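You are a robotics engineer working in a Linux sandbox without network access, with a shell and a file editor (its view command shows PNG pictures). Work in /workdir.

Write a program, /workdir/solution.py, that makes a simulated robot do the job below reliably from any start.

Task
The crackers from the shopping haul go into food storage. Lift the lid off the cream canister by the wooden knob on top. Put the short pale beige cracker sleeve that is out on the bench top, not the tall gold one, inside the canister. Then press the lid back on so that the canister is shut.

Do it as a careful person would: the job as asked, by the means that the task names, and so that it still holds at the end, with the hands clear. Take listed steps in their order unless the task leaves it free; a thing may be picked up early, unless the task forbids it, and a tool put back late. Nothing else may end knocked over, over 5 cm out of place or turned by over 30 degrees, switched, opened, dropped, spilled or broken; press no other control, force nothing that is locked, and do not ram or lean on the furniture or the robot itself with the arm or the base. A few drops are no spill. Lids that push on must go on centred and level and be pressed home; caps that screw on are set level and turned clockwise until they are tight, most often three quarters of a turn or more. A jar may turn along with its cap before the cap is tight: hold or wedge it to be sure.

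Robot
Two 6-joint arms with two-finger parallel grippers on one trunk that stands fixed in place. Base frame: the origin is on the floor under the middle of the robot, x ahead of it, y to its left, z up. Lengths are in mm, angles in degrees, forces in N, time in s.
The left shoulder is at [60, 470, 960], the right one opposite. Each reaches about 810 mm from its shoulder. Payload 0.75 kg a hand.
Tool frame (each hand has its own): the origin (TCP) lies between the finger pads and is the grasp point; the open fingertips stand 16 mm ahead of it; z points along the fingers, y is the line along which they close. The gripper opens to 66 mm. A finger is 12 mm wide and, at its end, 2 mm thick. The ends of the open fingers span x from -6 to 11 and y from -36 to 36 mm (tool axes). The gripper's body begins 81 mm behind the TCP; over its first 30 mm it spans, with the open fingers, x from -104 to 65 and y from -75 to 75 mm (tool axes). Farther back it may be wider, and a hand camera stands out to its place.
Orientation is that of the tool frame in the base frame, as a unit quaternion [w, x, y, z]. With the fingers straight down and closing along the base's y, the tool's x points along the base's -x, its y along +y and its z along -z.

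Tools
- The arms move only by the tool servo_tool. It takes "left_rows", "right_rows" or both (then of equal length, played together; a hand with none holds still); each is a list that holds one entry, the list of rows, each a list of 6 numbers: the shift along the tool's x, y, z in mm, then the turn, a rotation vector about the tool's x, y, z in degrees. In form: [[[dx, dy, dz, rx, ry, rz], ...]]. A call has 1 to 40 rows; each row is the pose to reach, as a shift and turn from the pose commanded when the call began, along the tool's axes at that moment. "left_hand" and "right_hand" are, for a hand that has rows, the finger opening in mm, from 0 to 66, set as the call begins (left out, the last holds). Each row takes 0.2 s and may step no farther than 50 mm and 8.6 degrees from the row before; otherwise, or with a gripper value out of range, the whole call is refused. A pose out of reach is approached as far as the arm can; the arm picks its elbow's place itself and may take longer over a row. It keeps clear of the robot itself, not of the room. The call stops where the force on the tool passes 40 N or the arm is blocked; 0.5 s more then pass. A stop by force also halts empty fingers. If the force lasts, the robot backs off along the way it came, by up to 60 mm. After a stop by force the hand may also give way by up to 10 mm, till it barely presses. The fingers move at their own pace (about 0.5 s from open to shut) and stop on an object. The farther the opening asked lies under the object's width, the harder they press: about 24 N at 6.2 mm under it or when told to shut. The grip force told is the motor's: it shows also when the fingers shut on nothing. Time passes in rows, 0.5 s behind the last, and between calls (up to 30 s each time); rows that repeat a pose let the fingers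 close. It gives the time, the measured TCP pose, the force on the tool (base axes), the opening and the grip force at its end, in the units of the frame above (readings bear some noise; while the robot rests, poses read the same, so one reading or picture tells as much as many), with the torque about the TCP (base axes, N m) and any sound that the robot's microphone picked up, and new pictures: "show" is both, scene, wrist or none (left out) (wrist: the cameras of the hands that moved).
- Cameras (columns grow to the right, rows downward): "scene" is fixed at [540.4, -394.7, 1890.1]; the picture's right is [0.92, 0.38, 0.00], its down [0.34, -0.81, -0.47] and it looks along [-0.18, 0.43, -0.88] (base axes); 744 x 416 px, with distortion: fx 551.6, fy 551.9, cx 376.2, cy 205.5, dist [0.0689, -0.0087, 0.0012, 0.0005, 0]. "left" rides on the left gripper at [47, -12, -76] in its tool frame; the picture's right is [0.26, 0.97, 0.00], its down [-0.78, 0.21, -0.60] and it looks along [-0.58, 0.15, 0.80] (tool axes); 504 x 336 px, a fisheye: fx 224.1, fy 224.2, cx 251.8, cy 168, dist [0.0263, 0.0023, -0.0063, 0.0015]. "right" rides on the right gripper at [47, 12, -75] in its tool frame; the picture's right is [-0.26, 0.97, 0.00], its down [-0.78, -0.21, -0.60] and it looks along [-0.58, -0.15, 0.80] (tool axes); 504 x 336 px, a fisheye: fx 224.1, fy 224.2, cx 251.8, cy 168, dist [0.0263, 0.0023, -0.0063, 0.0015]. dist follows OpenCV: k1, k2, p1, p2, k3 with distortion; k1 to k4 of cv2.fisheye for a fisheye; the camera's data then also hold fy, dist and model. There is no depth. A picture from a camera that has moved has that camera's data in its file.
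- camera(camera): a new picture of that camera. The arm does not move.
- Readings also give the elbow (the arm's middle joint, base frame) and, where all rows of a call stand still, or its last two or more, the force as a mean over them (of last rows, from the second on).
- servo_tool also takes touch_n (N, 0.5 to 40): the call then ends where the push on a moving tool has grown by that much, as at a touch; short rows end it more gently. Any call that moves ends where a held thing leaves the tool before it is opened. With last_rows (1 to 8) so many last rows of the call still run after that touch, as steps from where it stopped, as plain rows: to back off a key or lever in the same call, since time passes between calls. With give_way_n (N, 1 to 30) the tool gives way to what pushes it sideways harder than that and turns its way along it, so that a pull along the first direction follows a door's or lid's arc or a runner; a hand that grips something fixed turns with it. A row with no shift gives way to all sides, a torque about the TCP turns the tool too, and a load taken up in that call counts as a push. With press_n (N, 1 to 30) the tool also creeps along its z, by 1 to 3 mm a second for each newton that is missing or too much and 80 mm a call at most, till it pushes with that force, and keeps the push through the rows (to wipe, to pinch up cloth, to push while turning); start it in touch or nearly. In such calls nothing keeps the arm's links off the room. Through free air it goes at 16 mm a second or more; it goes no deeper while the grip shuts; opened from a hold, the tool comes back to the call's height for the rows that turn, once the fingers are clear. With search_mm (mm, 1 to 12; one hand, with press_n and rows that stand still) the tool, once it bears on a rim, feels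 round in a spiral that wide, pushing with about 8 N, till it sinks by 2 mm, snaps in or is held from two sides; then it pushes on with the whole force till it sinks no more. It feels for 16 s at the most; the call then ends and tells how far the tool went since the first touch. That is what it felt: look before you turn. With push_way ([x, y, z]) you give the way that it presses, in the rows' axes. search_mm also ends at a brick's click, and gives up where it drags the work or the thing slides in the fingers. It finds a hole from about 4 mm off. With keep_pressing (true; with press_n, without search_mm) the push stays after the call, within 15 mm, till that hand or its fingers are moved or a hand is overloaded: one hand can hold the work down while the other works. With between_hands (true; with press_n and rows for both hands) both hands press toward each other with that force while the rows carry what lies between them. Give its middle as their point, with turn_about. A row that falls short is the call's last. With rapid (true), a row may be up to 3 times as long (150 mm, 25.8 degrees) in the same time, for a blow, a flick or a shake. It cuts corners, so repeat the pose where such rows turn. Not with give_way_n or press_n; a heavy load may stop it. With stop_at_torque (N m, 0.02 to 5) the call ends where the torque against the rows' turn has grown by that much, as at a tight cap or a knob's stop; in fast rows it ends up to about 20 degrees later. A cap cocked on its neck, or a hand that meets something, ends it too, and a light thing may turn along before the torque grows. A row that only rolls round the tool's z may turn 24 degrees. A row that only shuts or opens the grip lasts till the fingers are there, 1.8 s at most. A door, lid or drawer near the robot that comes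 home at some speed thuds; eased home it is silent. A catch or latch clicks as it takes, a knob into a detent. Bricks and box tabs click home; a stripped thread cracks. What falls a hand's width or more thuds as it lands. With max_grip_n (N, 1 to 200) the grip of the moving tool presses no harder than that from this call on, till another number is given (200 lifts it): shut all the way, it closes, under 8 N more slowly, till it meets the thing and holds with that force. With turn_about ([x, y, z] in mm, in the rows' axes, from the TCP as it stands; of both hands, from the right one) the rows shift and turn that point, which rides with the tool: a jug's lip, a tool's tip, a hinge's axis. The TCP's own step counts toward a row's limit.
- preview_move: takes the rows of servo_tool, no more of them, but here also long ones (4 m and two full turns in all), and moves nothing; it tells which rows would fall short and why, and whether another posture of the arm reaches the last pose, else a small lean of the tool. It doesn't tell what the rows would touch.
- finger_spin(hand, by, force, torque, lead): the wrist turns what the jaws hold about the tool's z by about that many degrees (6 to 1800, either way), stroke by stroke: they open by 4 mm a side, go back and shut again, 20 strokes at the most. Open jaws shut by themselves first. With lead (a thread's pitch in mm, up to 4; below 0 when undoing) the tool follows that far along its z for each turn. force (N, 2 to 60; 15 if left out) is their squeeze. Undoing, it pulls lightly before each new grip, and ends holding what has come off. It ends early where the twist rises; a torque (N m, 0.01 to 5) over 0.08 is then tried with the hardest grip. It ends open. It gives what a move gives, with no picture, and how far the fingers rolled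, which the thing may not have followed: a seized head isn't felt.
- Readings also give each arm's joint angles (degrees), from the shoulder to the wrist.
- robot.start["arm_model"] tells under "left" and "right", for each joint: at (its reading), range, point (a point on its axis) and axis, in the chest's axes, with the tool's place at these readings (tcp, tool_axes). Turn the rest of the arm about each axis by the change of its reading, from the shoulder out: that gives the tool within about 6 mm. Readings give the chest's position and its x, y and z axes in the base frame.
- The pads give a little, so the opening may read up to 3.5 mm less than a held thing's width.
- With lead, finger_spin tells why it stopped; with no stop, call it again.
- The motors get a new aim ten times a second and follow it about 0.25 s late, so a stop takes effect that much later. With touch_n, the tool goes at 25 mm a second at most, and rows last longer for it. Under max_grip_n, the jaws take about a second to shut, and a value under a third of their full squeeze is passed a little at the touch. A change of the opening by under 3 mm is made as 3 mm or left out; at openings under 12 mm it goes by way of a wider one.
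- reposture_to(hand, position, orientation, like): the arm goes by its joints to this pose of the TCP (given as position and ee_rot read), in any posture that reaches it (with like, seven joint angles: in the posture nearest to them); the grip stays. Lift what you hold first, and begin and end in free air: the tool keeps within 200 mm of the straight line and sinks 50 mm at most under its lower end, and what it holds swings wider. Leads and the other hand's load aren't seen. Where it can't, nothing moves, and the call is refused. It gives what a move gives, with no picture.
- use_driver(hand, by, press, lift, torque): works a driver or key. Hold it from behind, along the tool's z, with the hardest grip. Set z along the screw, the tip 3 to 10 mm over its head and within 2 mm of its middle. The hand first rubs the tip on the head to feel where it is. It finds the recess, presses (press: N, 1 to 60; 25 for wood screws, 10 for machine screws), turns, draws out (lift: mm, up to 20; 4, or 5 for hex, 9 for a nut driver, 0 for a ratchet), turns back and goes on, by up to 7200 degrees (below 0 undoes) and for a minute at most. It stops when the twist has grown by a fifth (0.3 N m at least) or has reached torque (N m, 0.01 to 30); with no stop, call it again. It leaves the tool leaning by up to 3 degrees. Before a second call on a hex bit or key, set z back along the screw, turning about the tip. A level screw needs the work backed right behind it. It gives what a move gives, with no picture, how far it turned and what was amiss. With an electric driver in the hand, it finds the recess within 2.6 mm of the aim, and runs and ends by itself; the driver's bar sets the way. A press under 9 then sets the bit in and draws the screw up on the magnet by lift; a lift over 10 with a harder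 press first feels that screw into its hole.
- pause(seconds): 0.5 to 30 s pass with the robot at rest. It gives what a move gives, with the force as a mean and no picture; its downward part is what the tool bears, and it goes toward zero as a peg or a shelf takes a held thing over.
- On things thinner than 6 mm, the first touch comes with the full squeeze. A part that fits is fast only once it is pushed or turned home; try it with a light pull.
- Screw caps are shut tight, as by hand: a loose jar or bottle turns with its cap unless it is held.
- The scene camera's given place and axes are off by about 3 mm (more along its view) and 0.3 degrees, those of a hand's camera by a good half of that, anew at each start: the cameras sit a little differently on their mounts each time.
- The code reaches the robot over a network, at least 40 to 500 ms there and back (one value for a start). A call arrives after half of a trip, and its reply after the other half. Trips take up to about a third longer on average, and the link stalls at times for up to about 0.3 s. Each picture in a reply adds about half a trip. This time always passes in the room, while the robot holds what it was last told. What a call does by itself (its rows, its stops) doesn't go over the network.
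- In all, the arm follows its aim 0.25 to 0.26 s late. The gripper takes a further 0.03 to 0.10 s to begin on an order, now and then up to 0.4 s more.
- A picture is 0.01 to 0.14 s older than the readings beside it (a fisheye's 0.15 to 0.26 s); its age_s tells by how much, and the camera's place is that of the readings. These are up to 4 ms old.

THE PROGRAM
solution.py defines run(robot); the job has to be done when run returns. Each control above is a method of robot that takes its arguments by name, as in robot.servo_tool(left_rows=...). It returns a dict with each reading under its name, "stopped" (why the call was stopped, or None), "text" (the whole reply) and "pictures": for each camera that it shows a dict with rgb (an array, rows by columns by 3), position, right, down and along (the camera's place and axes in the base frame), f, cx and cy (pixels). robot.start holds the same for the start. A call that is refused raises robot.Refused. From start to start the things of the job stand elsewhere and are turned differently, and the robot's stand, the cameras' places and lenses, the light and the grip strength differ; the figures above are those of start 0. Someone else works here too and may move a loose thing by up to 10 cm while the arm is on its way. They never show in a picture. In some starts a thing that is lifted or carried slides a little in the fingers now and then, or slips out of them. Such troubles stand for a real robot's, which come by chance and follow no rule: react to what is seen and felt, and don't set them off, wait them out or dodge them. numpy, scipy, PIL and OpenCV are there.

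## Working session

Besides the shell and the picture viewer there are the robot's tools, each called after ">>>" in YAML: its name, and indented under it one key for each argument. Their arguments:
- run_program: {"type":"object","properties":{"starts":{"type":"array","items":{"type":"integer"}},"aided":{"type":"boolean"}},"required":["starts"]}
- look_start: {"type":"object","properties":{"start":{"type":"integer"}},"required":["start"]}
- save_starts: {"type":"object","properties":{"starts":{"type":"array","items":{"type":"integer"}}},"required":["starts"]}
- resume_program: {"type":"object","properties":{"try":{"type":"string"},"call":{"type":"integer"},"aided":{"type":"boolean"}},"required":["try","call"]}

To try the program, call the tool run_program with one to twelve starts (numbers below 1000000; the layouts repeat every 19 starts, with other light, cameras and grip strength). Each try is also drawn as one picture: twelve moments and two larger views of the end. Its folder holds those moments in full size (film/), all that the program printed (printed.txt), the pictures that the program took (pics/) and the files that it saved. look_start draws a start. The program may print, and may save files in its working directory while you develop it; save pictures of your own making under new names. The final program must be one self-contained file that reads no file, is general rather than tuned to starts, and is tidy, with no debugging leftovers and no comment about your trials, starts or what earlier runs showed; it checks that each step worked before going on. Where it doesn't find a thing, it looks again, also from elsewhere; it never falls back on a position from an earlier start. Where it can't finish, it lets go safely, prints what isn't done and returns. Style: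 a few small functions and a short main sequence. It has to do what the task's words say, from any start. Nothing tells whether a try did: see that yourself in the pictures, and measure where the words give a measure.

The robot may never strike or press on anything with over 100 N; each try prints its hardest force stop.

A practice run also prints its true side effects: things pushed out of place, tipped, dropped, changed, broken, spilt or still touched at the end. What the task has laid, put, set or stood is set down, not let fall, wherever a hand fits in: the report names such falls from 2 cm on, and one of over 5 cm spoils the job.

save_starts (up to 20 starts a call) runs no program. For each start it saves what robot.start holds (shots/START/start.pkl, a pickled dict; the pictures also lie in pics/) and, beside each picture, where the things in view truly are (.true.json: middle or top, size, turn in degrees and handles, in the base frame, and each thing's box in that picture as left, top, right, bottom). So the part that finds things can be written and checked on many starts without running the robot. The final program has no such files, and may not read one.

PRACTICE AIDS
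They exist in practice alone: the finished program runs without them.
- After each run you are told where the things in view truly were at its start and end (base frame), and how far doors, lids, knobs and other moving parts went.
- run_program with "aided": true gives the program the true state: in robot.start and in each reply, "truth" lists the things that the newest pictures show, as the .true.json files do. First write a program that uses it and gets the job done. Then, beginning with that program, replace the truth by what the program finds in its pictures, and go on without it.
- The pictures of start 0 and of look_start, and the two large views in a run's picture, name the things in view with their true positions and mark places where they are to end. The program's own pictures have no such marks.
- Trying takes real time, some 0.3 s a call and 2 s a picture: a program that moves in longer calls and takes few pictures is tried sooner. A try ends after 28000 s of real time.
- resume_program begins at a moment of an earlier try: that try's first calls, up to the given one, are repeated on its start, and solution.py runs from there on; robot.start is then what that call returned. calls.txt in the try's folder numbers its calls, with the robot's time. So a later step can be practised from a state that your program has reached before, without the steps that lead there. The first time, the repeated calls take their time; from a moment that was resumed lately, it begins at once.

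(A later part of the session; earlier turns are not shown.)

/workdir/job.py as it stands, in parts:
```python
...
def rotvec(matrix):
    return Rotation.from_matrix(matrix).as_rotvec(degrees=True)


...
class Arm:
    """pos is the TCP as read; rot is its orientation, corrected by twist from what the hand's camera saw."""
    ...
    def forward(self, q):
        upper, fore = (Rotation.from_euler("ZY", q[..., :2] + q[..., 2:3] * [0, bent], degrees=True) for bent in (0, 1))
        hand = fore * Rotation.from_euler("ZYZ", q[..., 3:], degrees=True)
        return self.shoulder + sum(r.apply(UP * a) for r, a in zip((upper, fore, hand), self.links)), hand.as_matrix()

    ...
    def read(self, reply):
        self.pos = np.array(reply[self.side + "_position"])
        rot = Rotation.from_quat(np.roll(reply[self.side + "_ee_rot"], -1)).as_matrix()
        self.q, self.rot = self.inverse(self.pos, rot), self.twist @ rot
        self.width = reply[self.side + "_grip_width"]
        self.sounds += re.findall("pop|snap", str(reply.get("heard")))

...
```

>>> run_program:
  starts: [1,3,4,5,6,14,21,34]
  aided: true

```text
start 1: the program ran to its end; ended at 321 s after 124 calls; force stops 0; side effects: none; picture: runs/013_start1/film.png
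truly, at the start (base frame, mm): canister middle [401.0, -45.0, 927.0], turned -90.0 degrees; chicken cracker sleeve middle [381.0, 155.0, 920.0], turned -90.0 degrees; butter cracker sleeve middle [391.0, 325.0, 959.0], turned -90.0 degrees; large food tub lid middle [620.0, -410.0, 936.0], turned -87.0 degrees; flap middle [578.0, 757.0, 1072.0], turned to -0.0 degrees (shut 0.0, open 170.0); large food tub middle [620.0, -410.0, 899.0], turned -87.0 degrees; cash drawer middle [417.0, 520.0, 749.0], slid to 0.0 (shut 0.0, open 270.0); coin middle [570.0, 290.0, 861.0], turned 60.0 degrees; clip middle [612.0, -265.0, 928.0], turned to 0.0 degrees (shut 0.0, open 100.0); butter cracker box middle [578.0, 757.0, 966.0], turned 84.0 degrees
truly, at the end (base frame, mm): canister middle [418.0, -63.0, 927.0], turned -93.0 degrees; chicken cracker sleeve middle [424.0, -64.0, 924.0], turned -77.0 degrees; butter cracker sleeve middle [391.0, 325.0, 959.0], turned -90.0 degrees; lid middle [418.0, -63.0, 1003.0], turned -89.0 degrees; large food tub lid middle [620.0, -410.0, 936.0], turned -87.0 degrees; coin middle [570.0, 290.0, 861.0], turned 60.0 degrees; clip middle [612.0, -265.0, 928.0], turned to 0.0 degrees (shut 0.0, open 100.0)
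truly, parts that move: flap turns from 0 (shut) to 170 (open) degrees: -0 at the start, -0 to -0 on the way, -0 at the end; cash drawer slides from 0 (shut) to 270 (open) mm: 0 at the start, 0 to 0 on the way, 0 at the end; clip turns from 0 (shut) to 100 (open) degrees: 0 at the start, 0 to 0 on the way, 0 at the end; bench scale tare button slides from 0 (shut) to 2 (open) mm: -0 at the start, -0 to -0 on the way, -0 at the end; ink pad lid turns from 0 (shut) to 180 (open) degrees: -0 at the start, -0 to -0 on the way, -0 at the end; print key slides from 0 (shut) to 3 (open) mm: -0 at the start, -0 to -0 on the way, -0 at the end; right bench cupboard door turns from 0 (shut) to 108 (open) degrees: 0 at the start, 0 to 0 on the way, 0 at the end; cash key slides from 0 (shut) to 3 (open) mm: -0 at the start, -0 to -0 on the way, -0 at the end

start 3: the program ran to its end; ended at 345 s after 129 calls; force stops 0; side effects: none; picture: runs/013_start3/film.png
truly, at the start (base frame, mm): canister middle [551.0, -95.0, 927.0], turned -90.0 degrees; chicken cracker sleeve middle [531.0, 105.0, 920.0], turned -90.0 degrees; lid middle [551.0, -95.0, 1003.0], turned -90.0 degrees; butter cracker sleeve middle [541.0, 275.0, 959.0], turned -90.0 degrees
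truly, at the end (base frame, mm): canister middle [548.0, -102.0, 927.0], turned -89.0 degrees; chicken cracker sleeve middle [557.0, -102.0, 924.0], turned -75.0 degrees; butter cracker sleeve middle [541.0, 275.0, 959.0], turned -90.0 degrees; lid middle [548.0, -102.0, 1003.0], turned -89.0 degrees
truly, parts that move: bench scale tare button slides from 0 (shut) to 2 (open) mm: -0 at the start, -0 to -0 on the way, -0 at the end; clip turns from 0 (shut) to 100 (open) degrees: 0 at the start, 0 to 0 on the way, 0 at the end; ink pad lid turns from 0 (shut) to 180 (open) degrees: -0 at the start, -0 to -0 on the way, -0 at the end; right bench cupboard door turns from 0 (shut) to 108 (open) degrees: 0 at the start, 0 to 0 on the way, 0 at the end; cash key slides from 0 (shut) to 3 (open) mm: -0 at the start, -0 to -0 on the way, -0 at the end; total key slides from 0 (shut) to 3 (open) mm: -0 at the start, -0 to -0 on the way, -0 at the end; no sale key slides from 0 (shut) to 3 (open) mm: -0 at the start, -0 to -0 on the way, -0 at the end; clear key slides from 0 (shut) to 3 (open) mm: -0 at the start, -0 to -0 on the way, -0 at the end

start 4: the program ran to its end; ended at 460 s after 191 calls; force stops 0; side effects: none; picture: runs/013_start4/film.png
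truly, at the start (base frame, mm): canister middle [401.0, -95.0, 927.0], turned -90.0 degrees; chicken cracker sleeve middle [381.0, 105.0, 920.0], turned -90.0 degrees; lid middle [401.0, -95.0, 1003.0], turned -90.0 degrees; butter cracker sleeve middle [391.0, 275.0, 959.0], turned -90.0 degrees; ink pad lid middle [583.0, 125.0, 876.0], turned to -0.0 degrees (shut 0.0, open 180.0); ink pad middle [584.0, 125.0, 865.0], turned -90.0 degrees; bench scale tare button middle [564.0, -255.0, 879.0], slid to -0.0 (shut 0.0, open 2.0)
truly, at the end (base frame, mm): canister middle [401.0, -117.0, 927.0], turned -88.0 degrees; chicken cracker sleeve middle [409.0, -118.0, 924.0], turned -89.0 degrees; butter cracker sleeve middle [391.0, 275.0, 959.0], turned -90.0 degrees; lid middle [401.0, -117.0, 1003.0], turned -82.0 degrees; large food tub lid middle [620.0, -460.0, 936.0], turned -87.0 degrees; clip middle [612.0, -315.0, 928.0], turned to 0.0 degrees (shut 0.0, open 100.0); bench scale tare button middle [564.0, -255.0, 879.0], slid to -0.0 (shut 0.0, open 2.0)
truly, parts that move: ink pad lid turns from 0 (shut) to 180 (open) degrees: -0 at the start, -0 to -0 on the way, -0 at the end; bench scale tare button slides from 0 (shut) to 2 (open) mm: -0 at the start, -0 to -0 on the way, -0 at the end; clip turns from 0 (shut) to 100 (open) degrees: 0 at the start, 0 to 0 on the way, 0 at the end; print key slides from 0 (shut) to 3 (open) mm: -0 at the start, -0 to -0 on the way, -0 at the end; right bench cupboard door turns from 0 (shut) to 108 (open) degrees: 0 at the start, 0 to 0 on the way, 0 at the end; cash key slides from 0 (shut) to 3 (open) mm: -0 at the start, -0 to -0 on the way, -0 at the end; total key slides from 0 (shut) to 3 (open) mm: -0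 at the start, -0 to -0 on the way, -0 at the end; no sale key slides from 0 (shut) to 3 (open) mm: -0 at the start, -0 to -0 on the way, -0 at the end
Starting over: the fingers did not get round the lid
Starting over: the fingers did not get round the lid

start 5: the program ran to its end; ended at 392 s after 138 calls; force stops 0; side effects: none; picture: runs/013_start5/film.png
truly, at the start (base frame, mm): canister middle [451.0, -95.0, 927.0], turned -90.0 degrees; chicken cracker sleeve middle [431.0, 105.0, 920.0], turned -90.0 degrees; lid middle [451.0, -95.0, 1003.0], turned -90.0 degrees; butter cracker sleeve middle [441.0, 275.0, 959.0], turned -90.0 degrees
truly, at the end (base frame, mm): canister middle [450.0, -115.0, 927.0], turned -92.0 degrees; chicken cracker sleeve middle [460.0, -106.0, 924.0], turned -79.0 degrees; butter cracker sleeve middle [441.0, 275.0, 959.0], turned -90.0 degrees; lid middle [450.0, -115.0, 1003.0], turned -87.0 degrees
truly, parts that move: clip turns from 0 (shut) to 100 (open) degrees: 0 at the start, 0 to 0 on the way, 0 at the end; ink pad lid turns from 0 (shut) to 180 (open) degrees: -0 at the start, -0 to -0 on the way, -0 at the end; print key slides from 0 (shut) to 3 (open) mm: -0 at the start, -0 to -0 on the way, -0 at the end; bench scale tare button slides from 0 (shut) to 2 (open) mm: -0 at the start, -0 to -0 on the way, -0 at the end; right bench cupboard door turns from 0 (shut) to 108 (open) degrees: 0 at the start, 0 to 0 on the way, 0 at the end; cash key slides from 0 (shut) to 3 (open) mm: -0 at the start, -0 to -0 on the way, -0 at the end; total key slides from 0 (shut) to 3 (open) mm: -0 at the start, -0 to -0 on the way, -0 at the end; no sale key slides from 0 (shut) to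 3 (open) mm: -0 at the start, -0 to -0 on the way, -0 at the end

start 6: the program ran to its end; ended at 279 s after 103 calls; force stops 0; side effects: none; picture: runs/013_start6/film.png
truly, at the start (base frame, mm): canister middle [401.0, -145.0, 927.0], turned -90.0 degrees; chicken cracker sleeve middle [381.0, 55.0, 920.0], turned -90.0 degrees; lid middle [401.0, -145.0, 1003.0], turned -90.0 degrees; butter cracker sleeve middle [391.0, 225.0, 959.0], turned -90.0 degrees; flap middle [578.0, 657.0, 1072.0], turned to -0.0 degrees (shut 0.0, open 170.0); butter cracker box middle [578.0, 657.0, 966.0], turned 84.0 degrees; flap middle [668.0, 627.0, 1050.0], turned to -0.0 degrees (shut 0.0, open 170.0); bench scale tare button middle [564.0, -305.0, 879.0], slid to -0.0 (shut 0.0, open 2.0); cash drawer middle [417.0, 420.0, 749.0], slid to 0.0 (shut 0.0, open 270.0); clip middle [612.0, -365.0, 928.0], turned to 0.0 degrees (shut 0.0, open 100.0)
truly, at the end (base frame, mm): canister middle [396.0, -146.0, 927.0], turned -89.0 degrees; chicken cracker sleeve middle [391.0, -135.0, 924.0], turned -97.0 degrees; butter cracker sleeve middle [391.0, 225.0, 959.0], turned -90.0 degrees; lid middle [396.0, -146.0, 1003.0], turned -88.0 degrees; clip middle [612.0, -365.0, 928.0], turned to 0.0 degrees (shut 0.0, open 100.0); bench scale tare button middle [564.0, -305.0, 879.0], slid to -0.0 (shut 0.0, open 2.0); flap middle [578.0, 657.0, 1072.0], turned to -0.0 degrees (shut 0.0, open 170.0); large food tub lid middle [620.0, -510.0, 936.0], turned -87.0 degrees
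truly, parts that move: flap turns from 0 (shut) to 170 (open) degrees: -0 at the start, -0 to -0 on the way, -0 at the end; flap turns from 0 (shut) to 170 (open) degrees: -0 at the start, -0 to -0 on the way, -0 at the end; bench scale tare button slides from 0 (shut) to 2 (open) mm: -0 at the start, -0 to -0 on the way, -0 at the end; cash drawer slides from 0 (shut) to 270 (open) mm: 0 at the start, 0 to 0 on the way, 0 at the end; clip turns from 0 (shut) to 100 (open) degrees: 0 at the start, 0 to 0 on the way, 0 at the end; flap turns from 0 (shut) to 170 (open) degrees: -0 at the start, -0 to -0 on the way, -0 at the end; ink pad lid turns from 0 (shut) to 180 (open) degrees: -0 at the start, -0 to -0 on the way, -0 at the end; print key slides from 0 (shut) to 3 (open) mm: -0 at the start, -0 to -0 on the way, -0 at the end

start 14: the program ran to its end; ended at 184 s after 46 calls; force stops 0; side effects: none; picture: runs/013_start14/film.png
truly, at the start (base frame, mm): canister middle [451.0, -95.0, 927.0], turned -90.0 degrees; chicken cracker sleeve middle [431.0, 105.0, 920.0], turned -90.0 degrees; lid middle [451.0, -95.0, 1003.0], turned -90.0 degrees; butter cracker sleeve middle [441.0, 275.0, 959.0], turned -90.0 degrees; flap middle [628.0, 706.0, 1072.0], turned to -0.0 degrees (shut 0.0, open 170.0)
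truly, at the end (base frame, mm): canister middle [451.0, -95.0, 927.0], turned -90.0 degrees; chicken cracker sleeve middle [431.0, 105.0, 920.0], turned -90.0 degrees; butter cracker sleeve middle [441.0, 275.0, 959.0], turned -90.0 degrees; lid middle [451.0, -95.0, 1003.0], turned -90.0 degrees
truly, parts that move: flap turns from 0 (shut) to 170 (open) degrees: -0 at the start, -0 to -0 on the way, -0 at the end; clip turns from 0 (shut) to 100 (open) degrees: 0 at the start, 0 to 0 on the way, 0 at the end; bench scale tare button slides from 0 (shut) to 2 (open) mm: -0 at the start, -0 to -0 on the way, -0 at the end
Starting over: there is no way to bring the sleeve to the canister
Starting over: there is no way to bring the sleeve to the canister
Starting over: there is no way to bring the sleeve to the canister
Starting over: there is no way to bring the sleeve to the canister
Starting over: there is no way to bring the sleeve to the canister
Starting over: the canister was not found
Not done: putting the sleeve in, pressing the lid on - the canister was not found

start 21: the program ran to its end; ended at 342 s after 118 calls; force stops 2, the hardest at 40 N; side effects: canister/cap is still touched; picture: runs/013_start21/film.png
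truly, at the start (base frame, mm): canister middle [501.0, -45.0, 927.0], turned -90.0 degrees; chicken cracker sleeve middle [481.0, 155.0, 920.0], turned -90.0 degrees; butter cracker sleeve middle [491.0, 325.0, 959.0], turned -90.0 degrees; lid middle [501.0, -45.0, 1003.0], turned -90.0 degrees
truly, at the end (base frame, mm): canister middle [498.0, -43.0, 927.0], turned -90.0 degrees; chicken cracker sleeve middle [509.0, -39.0, 924.0], turned -62.0 degrees; lid middle [571.0, -171.0, 1021.0], turned -87.0 degrees; bench scale tare button middle [664.0, -205.0, 879.0], slid to -0.0 (shut 0.0, open 2.0); clip middle [712.0, -265.0, 928.0], turned to 0.0 degrees (shut 0.0, open 100.0); bench scale middle [750.0, -150.0, 869.0], turned -90.0 degrees; large food tub lid middle [720.0, -410.0, 936.0], turned -87.0 degrees; butter cracker sleeve middle [491.0, 325.0, 959.0], turned -90.0 degrees; stock card middle [725.0, 40.0, 860.0], turned -93.0 degrees; large food tub middle [720.0, -410.0, 899.0], turned -87.0 degrees; rubber stamp middle [835.0, 40.0, 899.0], turned -90.0 degrees; bean jar middle [900.0, -330.0, 942.0], turned -90.0 degrees; print key middle [939.0, -76.0, 947.0], slid to -0.0 (shut 0.0, open 3.0); ink pad lid middle [683.0, 175.0, 876.0], turned to -0.0 degrees (shut 0.0, open 180.0); ink pad middle [684.0, 175.0, 865.0], turned -90.0 degrees
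truly, parts that move: clip turns from 0 (shut) to 100 (open) degrees: 0 at the start, 0 to 0 on the way, 0 at the end; bench scale tare button slides from 0 (shut) to 2 (open) mm: -0 at the start, -0 to -0 on the way, -0 at the end; ink pad lid turns from 0 (shut) to 180 (open) degrees: -0 at the start, -0 to -0 on the way, -0 at the end; print key slides from 0 (shut) to 3 (open) mm: -0 at the start, -0 to -0 on the way, -0 at the end; right bench cupboard door turns from 0 (shut) to 108 (open) degrees: 0 at the start, 0 to 0 on the way, 0 at the end; cash key slides from 0 (shut) to 3 (open) mm: -0 at the start, -0 to -0 on the way, -0 at the end; total key slides from 0 (shut) to 3 (open) mm: -0 at the start, -0 to -0 on the way, -0 at the end; no sale key slides from 0 (shut) to 3 (open) mm: -0 at the start, -0 to -0 on the way, -0 at the end
Starting over: the right arm stopped: stopped in row 6 (right hand): the force on the tool passed its limit at 40 N (the readings are from after the stop); the commanded pose is now the measured one
CRASH job.Setback: the right arm stopped: stopped in row 5 (right hand): the force on the tool passed its limit at 40 N (the readings are from after the stop); the commanded pose is now the measured one

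start 34: the program ran to its end; ended at 166 s after 58 calls; force stops 2, the hardest at 40 N; side effects: sleeve chicken is still touched; picture: runs/013_start34/film.png
truly, at the start (base frame, mm): canister middle [551.0, -95.0, 927.0], turned -90.0 degrees; chicken cracker sleeve middle [531.0, 105.0, 920.0], turned -90.0 degrees; lid middle [551.0, -95.0, 1003.0], turned -90.0 degrees; butter cracker sleeve middle [541.0, 275.0, 959.0], turned -90.0 degrees
truly, at the end (base frame, mm): canister middle [550.0, -97.0, 927.0], turned -91.0 degrees; chicken cracker sleeve middle [474.0, 17.0, 922.0], turned -77.0 degrees; butter cracker sleeve middle [541.0, 275.0, 959.0], turned -90.0 degrees; ink pad lid middle [733.0, 125.0, 876.0], turned to -0.0 degrees (shut 0.0, open 180.0); ink pad middle [734.0, 125.0, 865.0], turned -90.0 degrees; lid middle [553.0, -276.0, 882.0], turned -88.0 degrees; stock card middle [775.0, -10.0, 860.0], turned -93.0 degrees; coin middle [720.0, 240.0, 861.0], turned 60.0 degrees; coin middle [755.0, 215.0, 861.0], turned 110.0 degrees; bench scale tare button middle [714.0, -255.0, 879.0], slid to -0.0 (shut 0.0, open 2.0); coin middle [790.0, 240.0, 861.0], turned 160.0 degrees; bench scale middle [800.0, -200.0, 869.0], turned -90.0 degrees; rubber stamp middle [885.0, -10.0, 899.0], turned -90.0 degrees; clip middle [762.0, -315.0, 928.0], turned to 0.0 degrees (shut 0.0, open 100.0)
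truly, parts that move: bench scale tare button slides from 0 (shut) to 2 (open) mm: -0 at the start, -0 to -0 on the way, -0 at the end; clip turns from 0 (shut) to 100 (open) degrees: 0 at the start, 0 to 0 on the way, 0 at the end; ink pad lid turns from 0 (shut) to 180 (open) degrees: -0 at the start, -0 to -0 on the way, -0 at the end; print key slides from 0 (shut) to 3 (open) mm: -0 at the start, -0 to -0 on the way, -0 at the end; right bench cupboard door turns from 0 (shut) to 108 (open) degrees: 0 at the start, 0 to 0 on the way, 0 at the end; cash key slides from 0 (shut) to 3 (open) mm: -0 at the start, -0 to -0 on the way, -0 at the end; total key slides from 0 (shut) to 3 (open) mm: -0 at the start, -0 to -0 on the way, -0 at the end; no sale key slides from 0 (shut) to 3 (open) mm: -0 at the start, -0 to -0 on the way, -0 at the end
Starting over: the left arm stopped: stopped in row 5 (left hand): the force on the tool passed its limit at 40 N (the readings are from after the stop); the commanded pose is now the measured one
CRASH job.Setback: the left arm stopped: stopped in row 6 (left hand): the force on the tool passed its limit at 40 N (the readings are from after the stop); the commanded pose is now the measured one
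```

```bash
cd /workdir; for k in 1 5; do echo == $k; sed -n 1,12p runs/013_start$k/dev.txt | cut -c1-190; done; echo == 4;  grep -n "BACK" runs/013_start4/dev.txt | cut -c1-100;  sed -n 1,22p runs/013_start4/dev.txt | cut -c1-190; echo == 14; head -5 runs/013_start14/dev.txt| cut -c1-190
```

```text
== 1
  9 survey 3 views 3.7s short [385 157 860] 0.94; tall  [392 328 860] 0.89; lid [407 -41 981] 0.80; canis [407 -41 860] 0.00  | lid 401,-45,1003/0 can 401,-45,927/0 slv 381,155,920/0
  9 PICK right lid az 73 lean 32 swing 0 merit 21.2 goal [ 405.2 -225.8  860. ]  | lid 401,-45,1003/0 can 401,-45,927/0 slv 381,155,920/0
 12    see lid [392.4 -38.2 983.4] r[ 0.  0. -0.] 0.73/1.00 tcp [ 391.2 -103.8 1128.3]  | lid 401,-45,1003/0 can 401,-45,927/0 slv 381,155,920/0
 15    see lid [392.6 -42.8 980.1] r[2.7 3.8 0. ] 0.99/0.86 tcp [ 393.6  -38.  1070.4]  | lid 401,-45,1003/0 can 401,-45,927/0 slv 381,155,920/0
 18    see lid [399.  -46.6 982.2] r[ 0.3  0.4 -0. ] 0.98/0.88 tcp [ 398.7  -46.7 1066.9]  | lid 401,-45,1003/0 can 401,-45,927/0 slv 381,155,920/0
 21    see lid [400.7 -47.1 982.5] r[-0.2 -0.4 -0. ] 1.00/0.80 tcp [ 401.3  -46.9 1024.6]  | lid 401,-45,1003/0 can 401,-45,927/0 slv 381,155,920/0
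 23    held lid [397.8 -46.6 981.4] r[-0.   0.2 -0. ] 1.00/0.47 in hand [-25.1  -2.8  37.3] w 18.2  | lid 399,-45,1002/0 can 398,-45,927/0 slv 381,155,920/0
 27    held lid [ 398.1 -233.6  878.7] r[-0.7  0.1  0.2] 1.00/0.47 in hand [-24.9  -2.8  37.2] w 18.2  | lid 397,-233,899/2 can 398,-46,927/0 slv 381,155,920/0
 28    touch err [ 2.6 -1.3  4.7] w 18.2 ['pop']  | lid 399,-232,882/0 can 398,-46,927/0 slv 381,155,920/0
 33 survey 1 views 1.0s short [385 157 860] 0.94; tall  [393 328 860] 0.85; lid [ 426 -230  860] 0.91; canis [403 -42 860] 0.98  | lid 419,-234,882/0 can 398,-46,927/0 slv 381,155,920/0
 34 survey 1 views 1.0s short [385 157 860] 0.92; tall  [393 328 860] 0.87; lid [ 426 -230  860] 0.93; canis [403 -41 860] 0.98  | lid 419,-234,882/0 can 398,-46,927/0 slv 381,155,920/0
 34 PICK left short sleeve az 1 lean 30 swing 15 merit 21.2 goal [325.3  64.3 860. ]  | lid 419,-234,882/0 can 398,-46,927/0 slv 381,155,920/0
== 5
 10 survey 3 views 3.6s lid [455 -95 981] 1.00; short [435 103 860] 0.99; tall  [439 270 860] 0.95; canis [455 -95 860] 0.00  | lid 451,-95,1003/0 can 451,-95,927/0 slv 431,105,920/0
 10 PICK right lid az 65 lean 32 swing 0 merit 21.2 goal [ 452.9 -280.2  860. ]  | lid 451,-95,1003/0 can 451,-95,927/0 slv 431,105,920/0
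 13    see lid [448.1 -93.2 979.3] r[0.2 0.  0. ] 0.99/1.00 tcp [ 423.4 -150.8 1131.1]  | lid 451,-95,1003/0 can 451,-95,927/0 slv 431,105,920/0
 15    see lid [450.4 -96.  979.6] r[ 0.5  1.  -0. ] 0.99/0.88 tcp [ 449.5  -93.5 1065.7]  | lid 451,-95,1003/0 can 451,-95,927/0 slv 431,105,920/0
 18    see lid [452.5 -96.8 980.2] r[-0.1 -0.5 -0. ] 0.99/0.80 tcp [ 451.7  -95.8 1023.4]  | lid 451,-95,1003/0 can 451,-95,927/0 slv 431,105,920/0
 20    held lid [450.8 -96.9 981.4] r[ 0.   0.1 -0. ] 1.00/0.45 in hand [-23.9  -0.6  36.6] w 18.0  | lid 450,-95,1004/0 can 450,-95,927/0 slv 431,105,920/0
 24    held lid [ 451.2 -280.8  877.1] r[-0.2 -0.6 -0.3] 1.00/0.45 in hand [-23.8  -0.8  37. ] w 18.0  | lid 449,-282,899/1 can 450,-96,927/0 slv 431,105,920/0
 25    touch err [2.4 2.5 5.4] w 18.0 ['pop']  | lid 450,-280,882/0 can 450,-96,927/0 slv 431,105,920/0
 30 survey 1 views 1.0s lid [ 453 -280  860] 0.83; short [434 103 860] 1.00; tall  [439 270 860] 0.97; canis [454 -97 860] 0.95  | lid 450,-280,882/0 can 450,-96,927/0 slv 431,105,920/0
 31 survey 1 views 0.9s lid [ 453 -280  860] 0.86; short [435 103 860] 1.00; tall  [438 270 860] 0.97; canis [454 -97 860] 0.97  | lid 450,-280,882/0 can 450,-96,927/0 slv 431,105,920/0
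 31 PICK left short sleeve az 1 lean 30 swing 15 merit 21.2 goal [373.   15.1 860. ]  | lid 450,-280,882/0 can 450,-96,927/0 slv 431,105,920/0
 34    see short sleeve [435.8 128.3 857.8] r[ 3.2 -0.1  1.1] 0.98/1.00 tcp [ 372.4  101.7 1132.9]  | lid 450,-280,882/0 can 450,-96,927/0 slv 431,105,920/0
== 4
43:113 BACK OFF the fingers did not get round the lid None  | lid 430,-284,882/0 can 399,-98,927/0 s
54:145 BACK OFF the fingers did not get round the lid None  | lid 443,-285,882/0 can 399,-98,927/0 s
 11 survey 3 views 3.9s short [389 105 860] 0.99; lid [413 -98 981] 0.80; canis [413 -98 860] 0.00; tall  [386 279 860] 0.62  | lid 401,-95,1003/0 can 401,-95,927/0 slv 381,105,920/0
 11 PICK right lid az 68 lean 32 swing 0 merit 21.2 goal [ 407.2 -283.2  860. ]  | lid 401,-95,1003/0 can 401,-95,927/0 slv 381,105,920/0
 14    see lid [397.8 -90.1 978.4] r[ 0.   0.1 -0. ] 0.77/0.96 tcp [ 385.4 -157.7 1129.9]  | lid 401,-95,1003/0 can 401,-95,927/0 slv 381,105,920/0
 18    see lid [399.4 -93.2 976.6] r[ 0.8  2.2 -0. ] 0.95/0.86 tcp [ 396.9  -88.7 1066.3]  | lid 401,-95,1003/0 can 401,-95,927/0 slv 381,105,920/0
 20    see lid [402.7 -93.7 977.4] r[ 0.3  0.4 -0. ] 0.99/0.87 tcp [ 402.7  -93.9 1064.7]  | lid 401,-95,1003/0 can 401,-95,927/0 slv 381,105,920/0
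 22    see lid [404.1 -94.7 978. ] r[-0.1 -0.6 -0. ] 0.99/0.78 tcp [ 402.3  -93.1 1020.8]  | lid 401,-95,1003/0 can 401,-95,927/0 slv 381,105,920/0
 24    held lid [402.  -95.1 977.8] r[ 0.1  0.3 -0. ] 1.00/0.43 in hand [-25.3   0.2  36.1] w 17.6  | lid 400,-96,1003/0 can 400,-96,928/0 slv 381,105,920/0
 28    held lid [ 395.8 -278.2  872.8] r[-0.6  0.1  0. ] 1.00/0.43 in hand [-25.4   0.2  35.9] w 17.6  | lid 393,-280,895/2 can 400,-97,927/0 slv 381,105,920/0
 29    touch err [0.8 3.7 7.5] w 17.6 ['pop']  | lid 395,-277,882/0 can 400,-97,927/0 slv 381,105,920/0
 34 survey 1 views 0.9s short [389 105 860] 0.98; lid [ 425 -286  860] 0.80; canis [408 -99 860] 0.97; tall  [386 279 860] 0.62  | lid 412,-283,882/0 can 400,-97,927/0 slv 381,105,920/0
 35 survey 1 views 0.9s short [389 105 860] 0.98; lid [ 425 -286  860] 0.82; canis [408 -98 860] 0.96; tall  [386 279 860] 0.62  | lid 412,-283,882/0 can 400,-97,927/0 slv 381,105,920/0
 35 PICK left short sleeve az 1 lean 30 swing 0 merit 22.0 goal [327.2  -9.2 860. ]  | lid 412,-283,882/0 can 400,-97,927/0 slv 381,105,920/0
 38    see short sleeve [366.4 106.3 849.1] r[-2.2  4.1  3.2] 1.00/1.00 tcp [ 324.9  103.5 1133.8]  | lid 412,-283,882/0 can 400,-97,927/0 slv 381,105,920/0
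 41    see short sleeve [385.7 115.6 857.7] r[ 0.  -0.   4.8] 1.00/1.00 tcp [385.1 117.4 994.4]  | lid 412,-283,882/0 can 400,-97,927/0 slv 381,105,920/0
 43    see short sleeve [385.7 115.4 858.1] r[ 0.  -0.   4.6] 0.99/1.00 tcp [ 385.6  115.6 1001.6]  | lid 412,-283,882/0 can 400,-97,927/0 slv 381,105,920/0
 45    see short sleeve [385.6 116.2 857.1] r[ 0.1 -0.1  5.1] 1.00/0.92 tcp [385.9 114.4 958. ]  | lid 412,-283,882/0 can 400,-97,927/0 slv 381,105,920/0
 47    see short sleeve [385.5 116.4 857.2] r[ 0. -0.  5.] 1.00/0.90 tcp [386.3 114.9 956.2]  | lid 412,-283,882/0 can 400,-97,927/0 slv 381,105,920/0
 49    held short sleeve [384.5 117.1 857.1] r[-0.   0.4  5.7] 1.00/0.40 in hand [-51.4  -2.3  84.4] w 43.3  | lid 412,-283,882/0 can 400,-97,927/0 slv 381,106,920/0
 53    held short sleeve [322.7   3.1 873.9] r[0.4 0.6 5.6] 1.00/0.42 in hand [-51.7  -2.9  84.1] w 43.3  | lid 412,-283,882/0 can 400,-97,927/0 slv 318,-9,936/1
 54    touch err [ 1.2 -0.5  5.4] w 43.3 []  | lid 412,-283,882/0 can 400,-97,927/0 slv 320,-11,920/0
 59 survey 1 views 0.9s short [329 -11 860] 0.98; lid [ 426 -286  860] 0.77; canis [408 -99 860] 0.96; tall  [386 279 860] 0.62  | lid 412,-283,882/0 can 400,-97,927/0 slv 320,-11,920/0
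 59 PICK right short sleeve az 0 lean 30 swing 16 merit 21.2 goal [408.4 -99.3 860. ]  | lid 412,-283,882/0 can 400,-97,927/0 slv 320,-11,920/0
== 14
 16 survey 5 views 6.3s short [430 102 860] 0.85; tall  [437 278 860] 0.88; lid [ 473 -158  860] 0.75; canis [ 674 -330  860] 0.58  | lid 451,-95,1003/0 can 451,-95,927/0 slv 431,105,920/0
 21 survey 3 views 3.4s short [426 111 860] 0.88; tall  [433 277 860] 0.83; lid [449 -89 981] 0.76; canis [449 -89 860] 0.00  | lid 451,-95,1003/0 can 451,-95,927/0 slv 431,105,920/0
 21 BACK OFF there is no way to bring the sleeve to the canister None  | lid 451,-95,1003/0 can 451,-95,927/0 slv 431,105,920/0
 22 survey 1 views 0.9s short [426 111 860] 0.85; tall  [437 278 860] 0.89; lid [449 -89 981] 0.74; canis [449 -89 860] 0.00  | lid 451,-95,1003/0 can 451,-95,927/0 slv 431,105,920/0
 22 BACK OFF there is no way to bring the sleeve to the canister None  | lid 451,-95,1003/0 can 451,-95,927/0 slv 431,105,920/0
```

```bash
cd /workdir; for k in 21 34; do echo == $k; grep -v "^  File\|^    [a-z~^]\|^     *[~^]" runs/013_start$k/dev.txt | tail -14 | cut -c1-190; done; cat > frc.py <<'E'
import pickle,sys,numpy as np
np.set_printoptions(precision=1,suppress=True,linewidth=200)
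L=pickle.load(open(sys.argv[1]+'/log.pkl','rb'))
for i in range(int(sys.argv[2]),min(int(sys.argv[3])+1,len(L))):
    l=L[i]
    if l.get('call')!='servo_tool': continue
    s=[k for k in l['args'] if k.endswith('rows')][0][:-5]
    print(i,s,len(l['args'][s+'_rows'][0]),'pos',np.array(l[s+'_position']),'F',np.array(l[s+'_ft_force']),'|%.0f|'%np.linalg.norm(l[s+'_ft_force']),'q',np.delete(l[s+'_joint angles'],2),'w',l[s+'_grip_width'],(l['stopped'] or '')[:20])
E
python frc.py runs/013_start21 108 118;python frc.py runs/013_start34 48 58
```

```text
== 21
113    held lid [ 482.2 -220.  1015. ] r[-0.1  0.2  0.2] 1.00/0.48 in hand [-23.2  -1.5  38.3] w 18.5  | lid 484,-220,1046/0 can 498,-43,927/0 slv 509,-39,924/0
115    held lid [ 574.5 -166.  1005.5] r[-0.7  0.9  0.5] 1.00/0.48 in hand [-23.5  -1.3  38.4] w 18.3  | lid 575,-167,1035/1 can 498,-43,927/0 slv 509,-39,924/0
115    see canister [497.5 -42.4 852.4] r[-0.1  0.1 -0.1] 0.99/0.83 tcp [ 576.4 -166.3 1050.5]  | lid 575,-167,1035/1 can 498,-43,927/0 slv 509,-39,924/0
116 BACK OFF the right arm stopped: stopped in row 6 (right hand): the force on the tool passed its limit at 40 N (the readings are from after the stop); the commanded pose is now the measur
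117    touch err [-0.1 -0.1 -6.9] w 18.3 ['pop']  | lid 575,-167,1028/2 can 498,-43,927/0 slv 509,-39,924/0
118 Traceback (most recent call last):
job.Setback: the right arm stopped: stopped in row 6 (right hand): the force on the tool passed its limit at 40 N (the readings are from after the stop); the commanded pose is now the measur

During handling of the above exception, another exception occurred:

Traceback (most recent call last):
job.Setback: the right arm stopped: stopped in row 5 (right hand): the force on the tool passed its limit at 40 N (the readings are from after the stop); the commanded pose is now the measur
  | lid 571,-171,1021/2 can 498,-43,927/0 slv 509,-39,924/0
118 end  | lid 571,-171,1021/2 can 498,-43,927/0 slv 509,-39,924/0
== 34
 49    see short sleeve [536.9  99.1 865.5] r[ 0.1 -0.1 -2.3] 1.00/1.00 tcp [536.   98.1 966.3]  | lid 553,-276,882/0 can 550,-97,927/0 slv 531,105,920/0
 51    held short sleeve [536.8 102.1 867.1] r[ 1.5  0.  -2.4] 1.00/0.62 in hand [-68.1  -5.2  75.1] w 43.3  | lid 553,-276,882/0 can 550,-97,927/0 slv 531,105,921/0
 55    held short sleeve [476.9  10.7 876.5] r[ 2.   0.4 12.5] 0.97/0.62 in hand [-67.1  -3.6  75.2] w 43.3  | lid 553,-276,882/0 can 550,-97,927/0 slv 473,11,927/2
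 56 BACK OFF the left arm stopped: stopped in row 5 (left hand): the force on the tool passed its limit at 40 N (the readings are from after the stop); the commanded pose is now the measured
 57    touch err [-1.8 -0.6 -4.9] w 43.3 []  | lid 553,-276,882/0 can 550,-97,927/0 slv 471,11,931/2
 58 Traceback (most recent call last):
job.Setback: the left arm stopped: stopped in row 5 (left hand): the force on the tool passed its limit at 40 N (the readings are from after the stop); the commanded pose is now the measured

During handling of the above exception, another exception occurred:

Traceback (most recent call last):
job.Setback: the left arm stopped: stopped in row 6 (left hand): the force on the tool passed its limit at 40 N (the readings are from after the stop); the commanded pose is now the measured
  | lid 553,-276,882/0 can 550,-97,927/0 slv 474,17,922/3
 58 end  | lid 553,-276,882/0 can 550,-97,927/0 slv 474,17,922/3
108 right 8 pos [ 480.8 -221.8  895.9] F [3.  2.  8.1] |9| q [ 21.6  20.2 100.3  33.3  44.2 109.4] w 66.0 
110 right 6 pos [ 482.1 -221.6  897.4] F [-3.2 -1.5  7.7] |8| q [ 21.5  20.1 100.3  33.6  43.9 109.1] w 18.5 
112 right 25 pos [ 483.6 -221.  1059.8] F [  0.3  -0.4 -10.8] |11| q [ 21.7  12.   79.5  23.5  69.5 125.9] w 18.5 
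114 right 27 pos [ 576.4 -166.3 1050.5] F [-32.1 -13.5 -13.9] |37| q [ 23.5  40.5  35.   21.3  84.7 133.9] w 18.3 
116 right 19 pos [ 559.6 -138.  1054.2] F [-23.1 -12.2 -11.5] |29| q [ 26.9  40.2  34.7  20.5  84.5 137.1] w 18.3 stopped in row 6 (ri
117 right 7 pos [ 576.3 -166.4 1043.6] F [-7.8 -1.9  1.1] |8| q [ 23.5  40.9  35.3  21.4  84.7 133.6] w 18.3 
118 right 33 pos [ 572.7 -170.  1036.9] F [-30.7 -12.9 -12.8] |36| q [ 23.3  39.6  38.9  21.6  83.7 132.6] w 18.3 stopped in row 5 (ri
48 left 4 pos [536.   98.1 966.3] F [ 1.9 -3.9 -6.7] |8| q [  48.2   32.4   71.8  -43.3   51.5 -115.3] w 65.9 
50 left 6 pos [536.3  97.9 968.5] F [-0.8  1.5 -1.8] |2| q [  48.2   32.3   71.7  -43.3   51.5 -115.3] w 43.3 
52 left 8 pos [535.7  91.4 986.2] F [-15.4  18.4  -4.3] |24| q [  48.6   32.7   67.2  -40.7   55.2 -119. ] w 43.3 
53 left 27 pos [477.3   6.5 985.6] F [-12.3  24.3  -3.7] |27| q [  60.9   53.4   30.1  -44.3   84.9 -108.4] w 43.3 
54 left 4 pos [477.9   6.5 977.3] F [ 3.4 -6.3  5. ] |9| q [  60.8   53.5   31.4  -44.3   84.1 -107.9] w 43.3 
56 left 9 pos [478.3   7.8 970.9] F [-1.3  2.7 -0.7] |3| q [  60.7   53.    33.7  -44.5   82.9 -106.7] w 43.3 stopped in row 5 (le
57 left 5 pos [475.5   5.9 980.7] F [-1.9  4.   2.5] |5| q [  61.    53.6   30.6  -44.3   84.9 -108.3] w 43.3 
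58 left 33 pos [479.7  11.1 972.1] F [-7.4 15.9 -3.8] |18| q [  60.3   52.2   34.6  -43.9   82.7 -108.1] w 43.3 stopped in row 6 (le
```

```bash
cd /workdir; cat > t_fr.py <<'E'
import pickle,sys,glob,numpy as np
from job import *
np.set_printoptions(precision=1,suppress=True,linewidth=200)
class R: pass
for d in sorted(glob.glob('runs/01[23]_*')):
    L=pickle.load(open(d+'/log.pkl','rb'));r=R();r.start=L[0]
    o=d
    for s in ('left','right'):
        a=Arm(r,s);rows=[]
        for l in L[1:]:
            if l.get('call')=='servo_tool' and s+'_rows' in l['args']:
                a.read(l);F=np.array(l[s+'_ft_force']);M=np.array(l[s+'_torque'])
                tau=[]
                for k in range(6):
                    dq=np.eye(6)[k]*.01;p,Rm=a.forward(a.q+dq);p0,R0=a.forward(a.q)
                    tau.append((F@(p-p0)/1000+M@np.radians(rotvec(Rm@R0.T)))/np.radians(.01))
                rows.append([np.linalg.norm(F),a.q[2],np.linalg.norm(F)*np.sin(np.radians(a.q[2]/2)),*tau])
        rows=np.array(rows);k=rows[:,0].argmax()
        o+='\n   %5s maxF %.0f at q2 %.0f; minq2 %.0f; F*sin max %.1f; tau lo %s hi %s'%(s,rows[k,0],rows[k,1],rows[:,1].min(),rows[rows[:,1]<70,2].max(initial=0),np.percentile(rows[:,3:6],5,axis=0),np.percentile(rows[:,3:6],95,axis=0))
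    print(o)
E
python t_fr.py
```

```text
runs/012_start0
    left maxF 25 at q2 54; minq2 52; F*sin max 11.5; tau lo [-1.6 -3.3 -5.9] hi [2.1 4.2 6.3]
   right maxF 37 at q2 24; minq2 22; F*sin max 11.8; tau lo [-2.6 -2.8 -6.6] hi [1.8 4.  6.7]
runs/013_start1
    left maxF 30 at q2 35; minq2 35; F*sin max 10.3; tau lo [-1.  -3.3 -4.2] hi [1.5 3.6 5.2]
   right maxF 26 at q2 58; minq2 46; F*sin max 12.8; tau lo [-1.7 -4.2 -6.2] hi [1.7 3.6 6.1]
runs/013_start14
    left maxF 19 at q2 65; minq2 65; F*sin max 10.4; tau lo [-1.  -1.  -4.5] hi [2.4 1.2 5. ]
   right maxF 20 at q2 61; minq2 61; F*sin max 10.4; tau lo [-2.3 -1.2 -4.7] hi [1.  1.3 5.1]
runs/013_start21
    left maxF 30 at q2 41; minq2 41; F*sin max 11.1; tau lo [-2.9 -3.5 -6.3] hi [2.4 4.9 6.2]
   right maxF 37 at q2 24; minq2 18; F*sin max 12.8; tau lo [-1.7 -3.6 -6.1] hi [2.5 4.9 7.8]
runs/013_start3
    left maxF 40 at q2 30; minq2 29; F*sin max 11.5; tau lo [-4.  -3.7 -6.5] hi [3.5 5.3 6.3]
   right maxF 33 at q2 38; minq2 29; F*sin max 11.5; tau lo [-2.1 -3.4 -6.4] hi [2.1 3.5 6.9]
runs/013_start34
    left maxF 27 at q2 20; minq2 19; F*sin max 12.2; tau lo [-2.9 -2.9 -5.2] hi [2.9 4.1 6. ]
   right maxF 29 at q2 47; minq2 44; F*sin max 11.5; tau lo [-1.3 -2.7 -5.3] hi [1.4 2.4 6.4]
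runs/013_start4
    left maxF 25 at q2 54; minq2 53; F*sin max 11.2; tau lo [-1.1 -3.6 -5.4] hi [1.8 3.9 5.7]
   right maxF 32 at q2 22; minq2 22; F*sin max 11.6; tau lo [-1.8 -5.1 -5.2] hi [1.6 3.7 5.5]
runs/013_start5
    left maxF 30 at q2 44; minq2 43; F*sin max 11.2; tau lo [-2.2 -2.8 -5.6] hi [2.3 2.4 5.4]
   right maxF 25 at q2 58; minq2 32; F*sin max 12.5; tau lo [-1.9 -3.5 -5.6] hi [1.8 2.8 6.2]
runs/013_start6
    left maxF 11 at q2 100; minq2 100; F*sin max 0.0; tau lo [-0.4 -0.7 -3.6] hi [0.8 0.  1.9]
   right maxF 37 at q2 31; minq2 26; F*sin max 12.2; tau lo [-1.9 -3.7 -5.7] hi [1.4 4.5 6.3]
```

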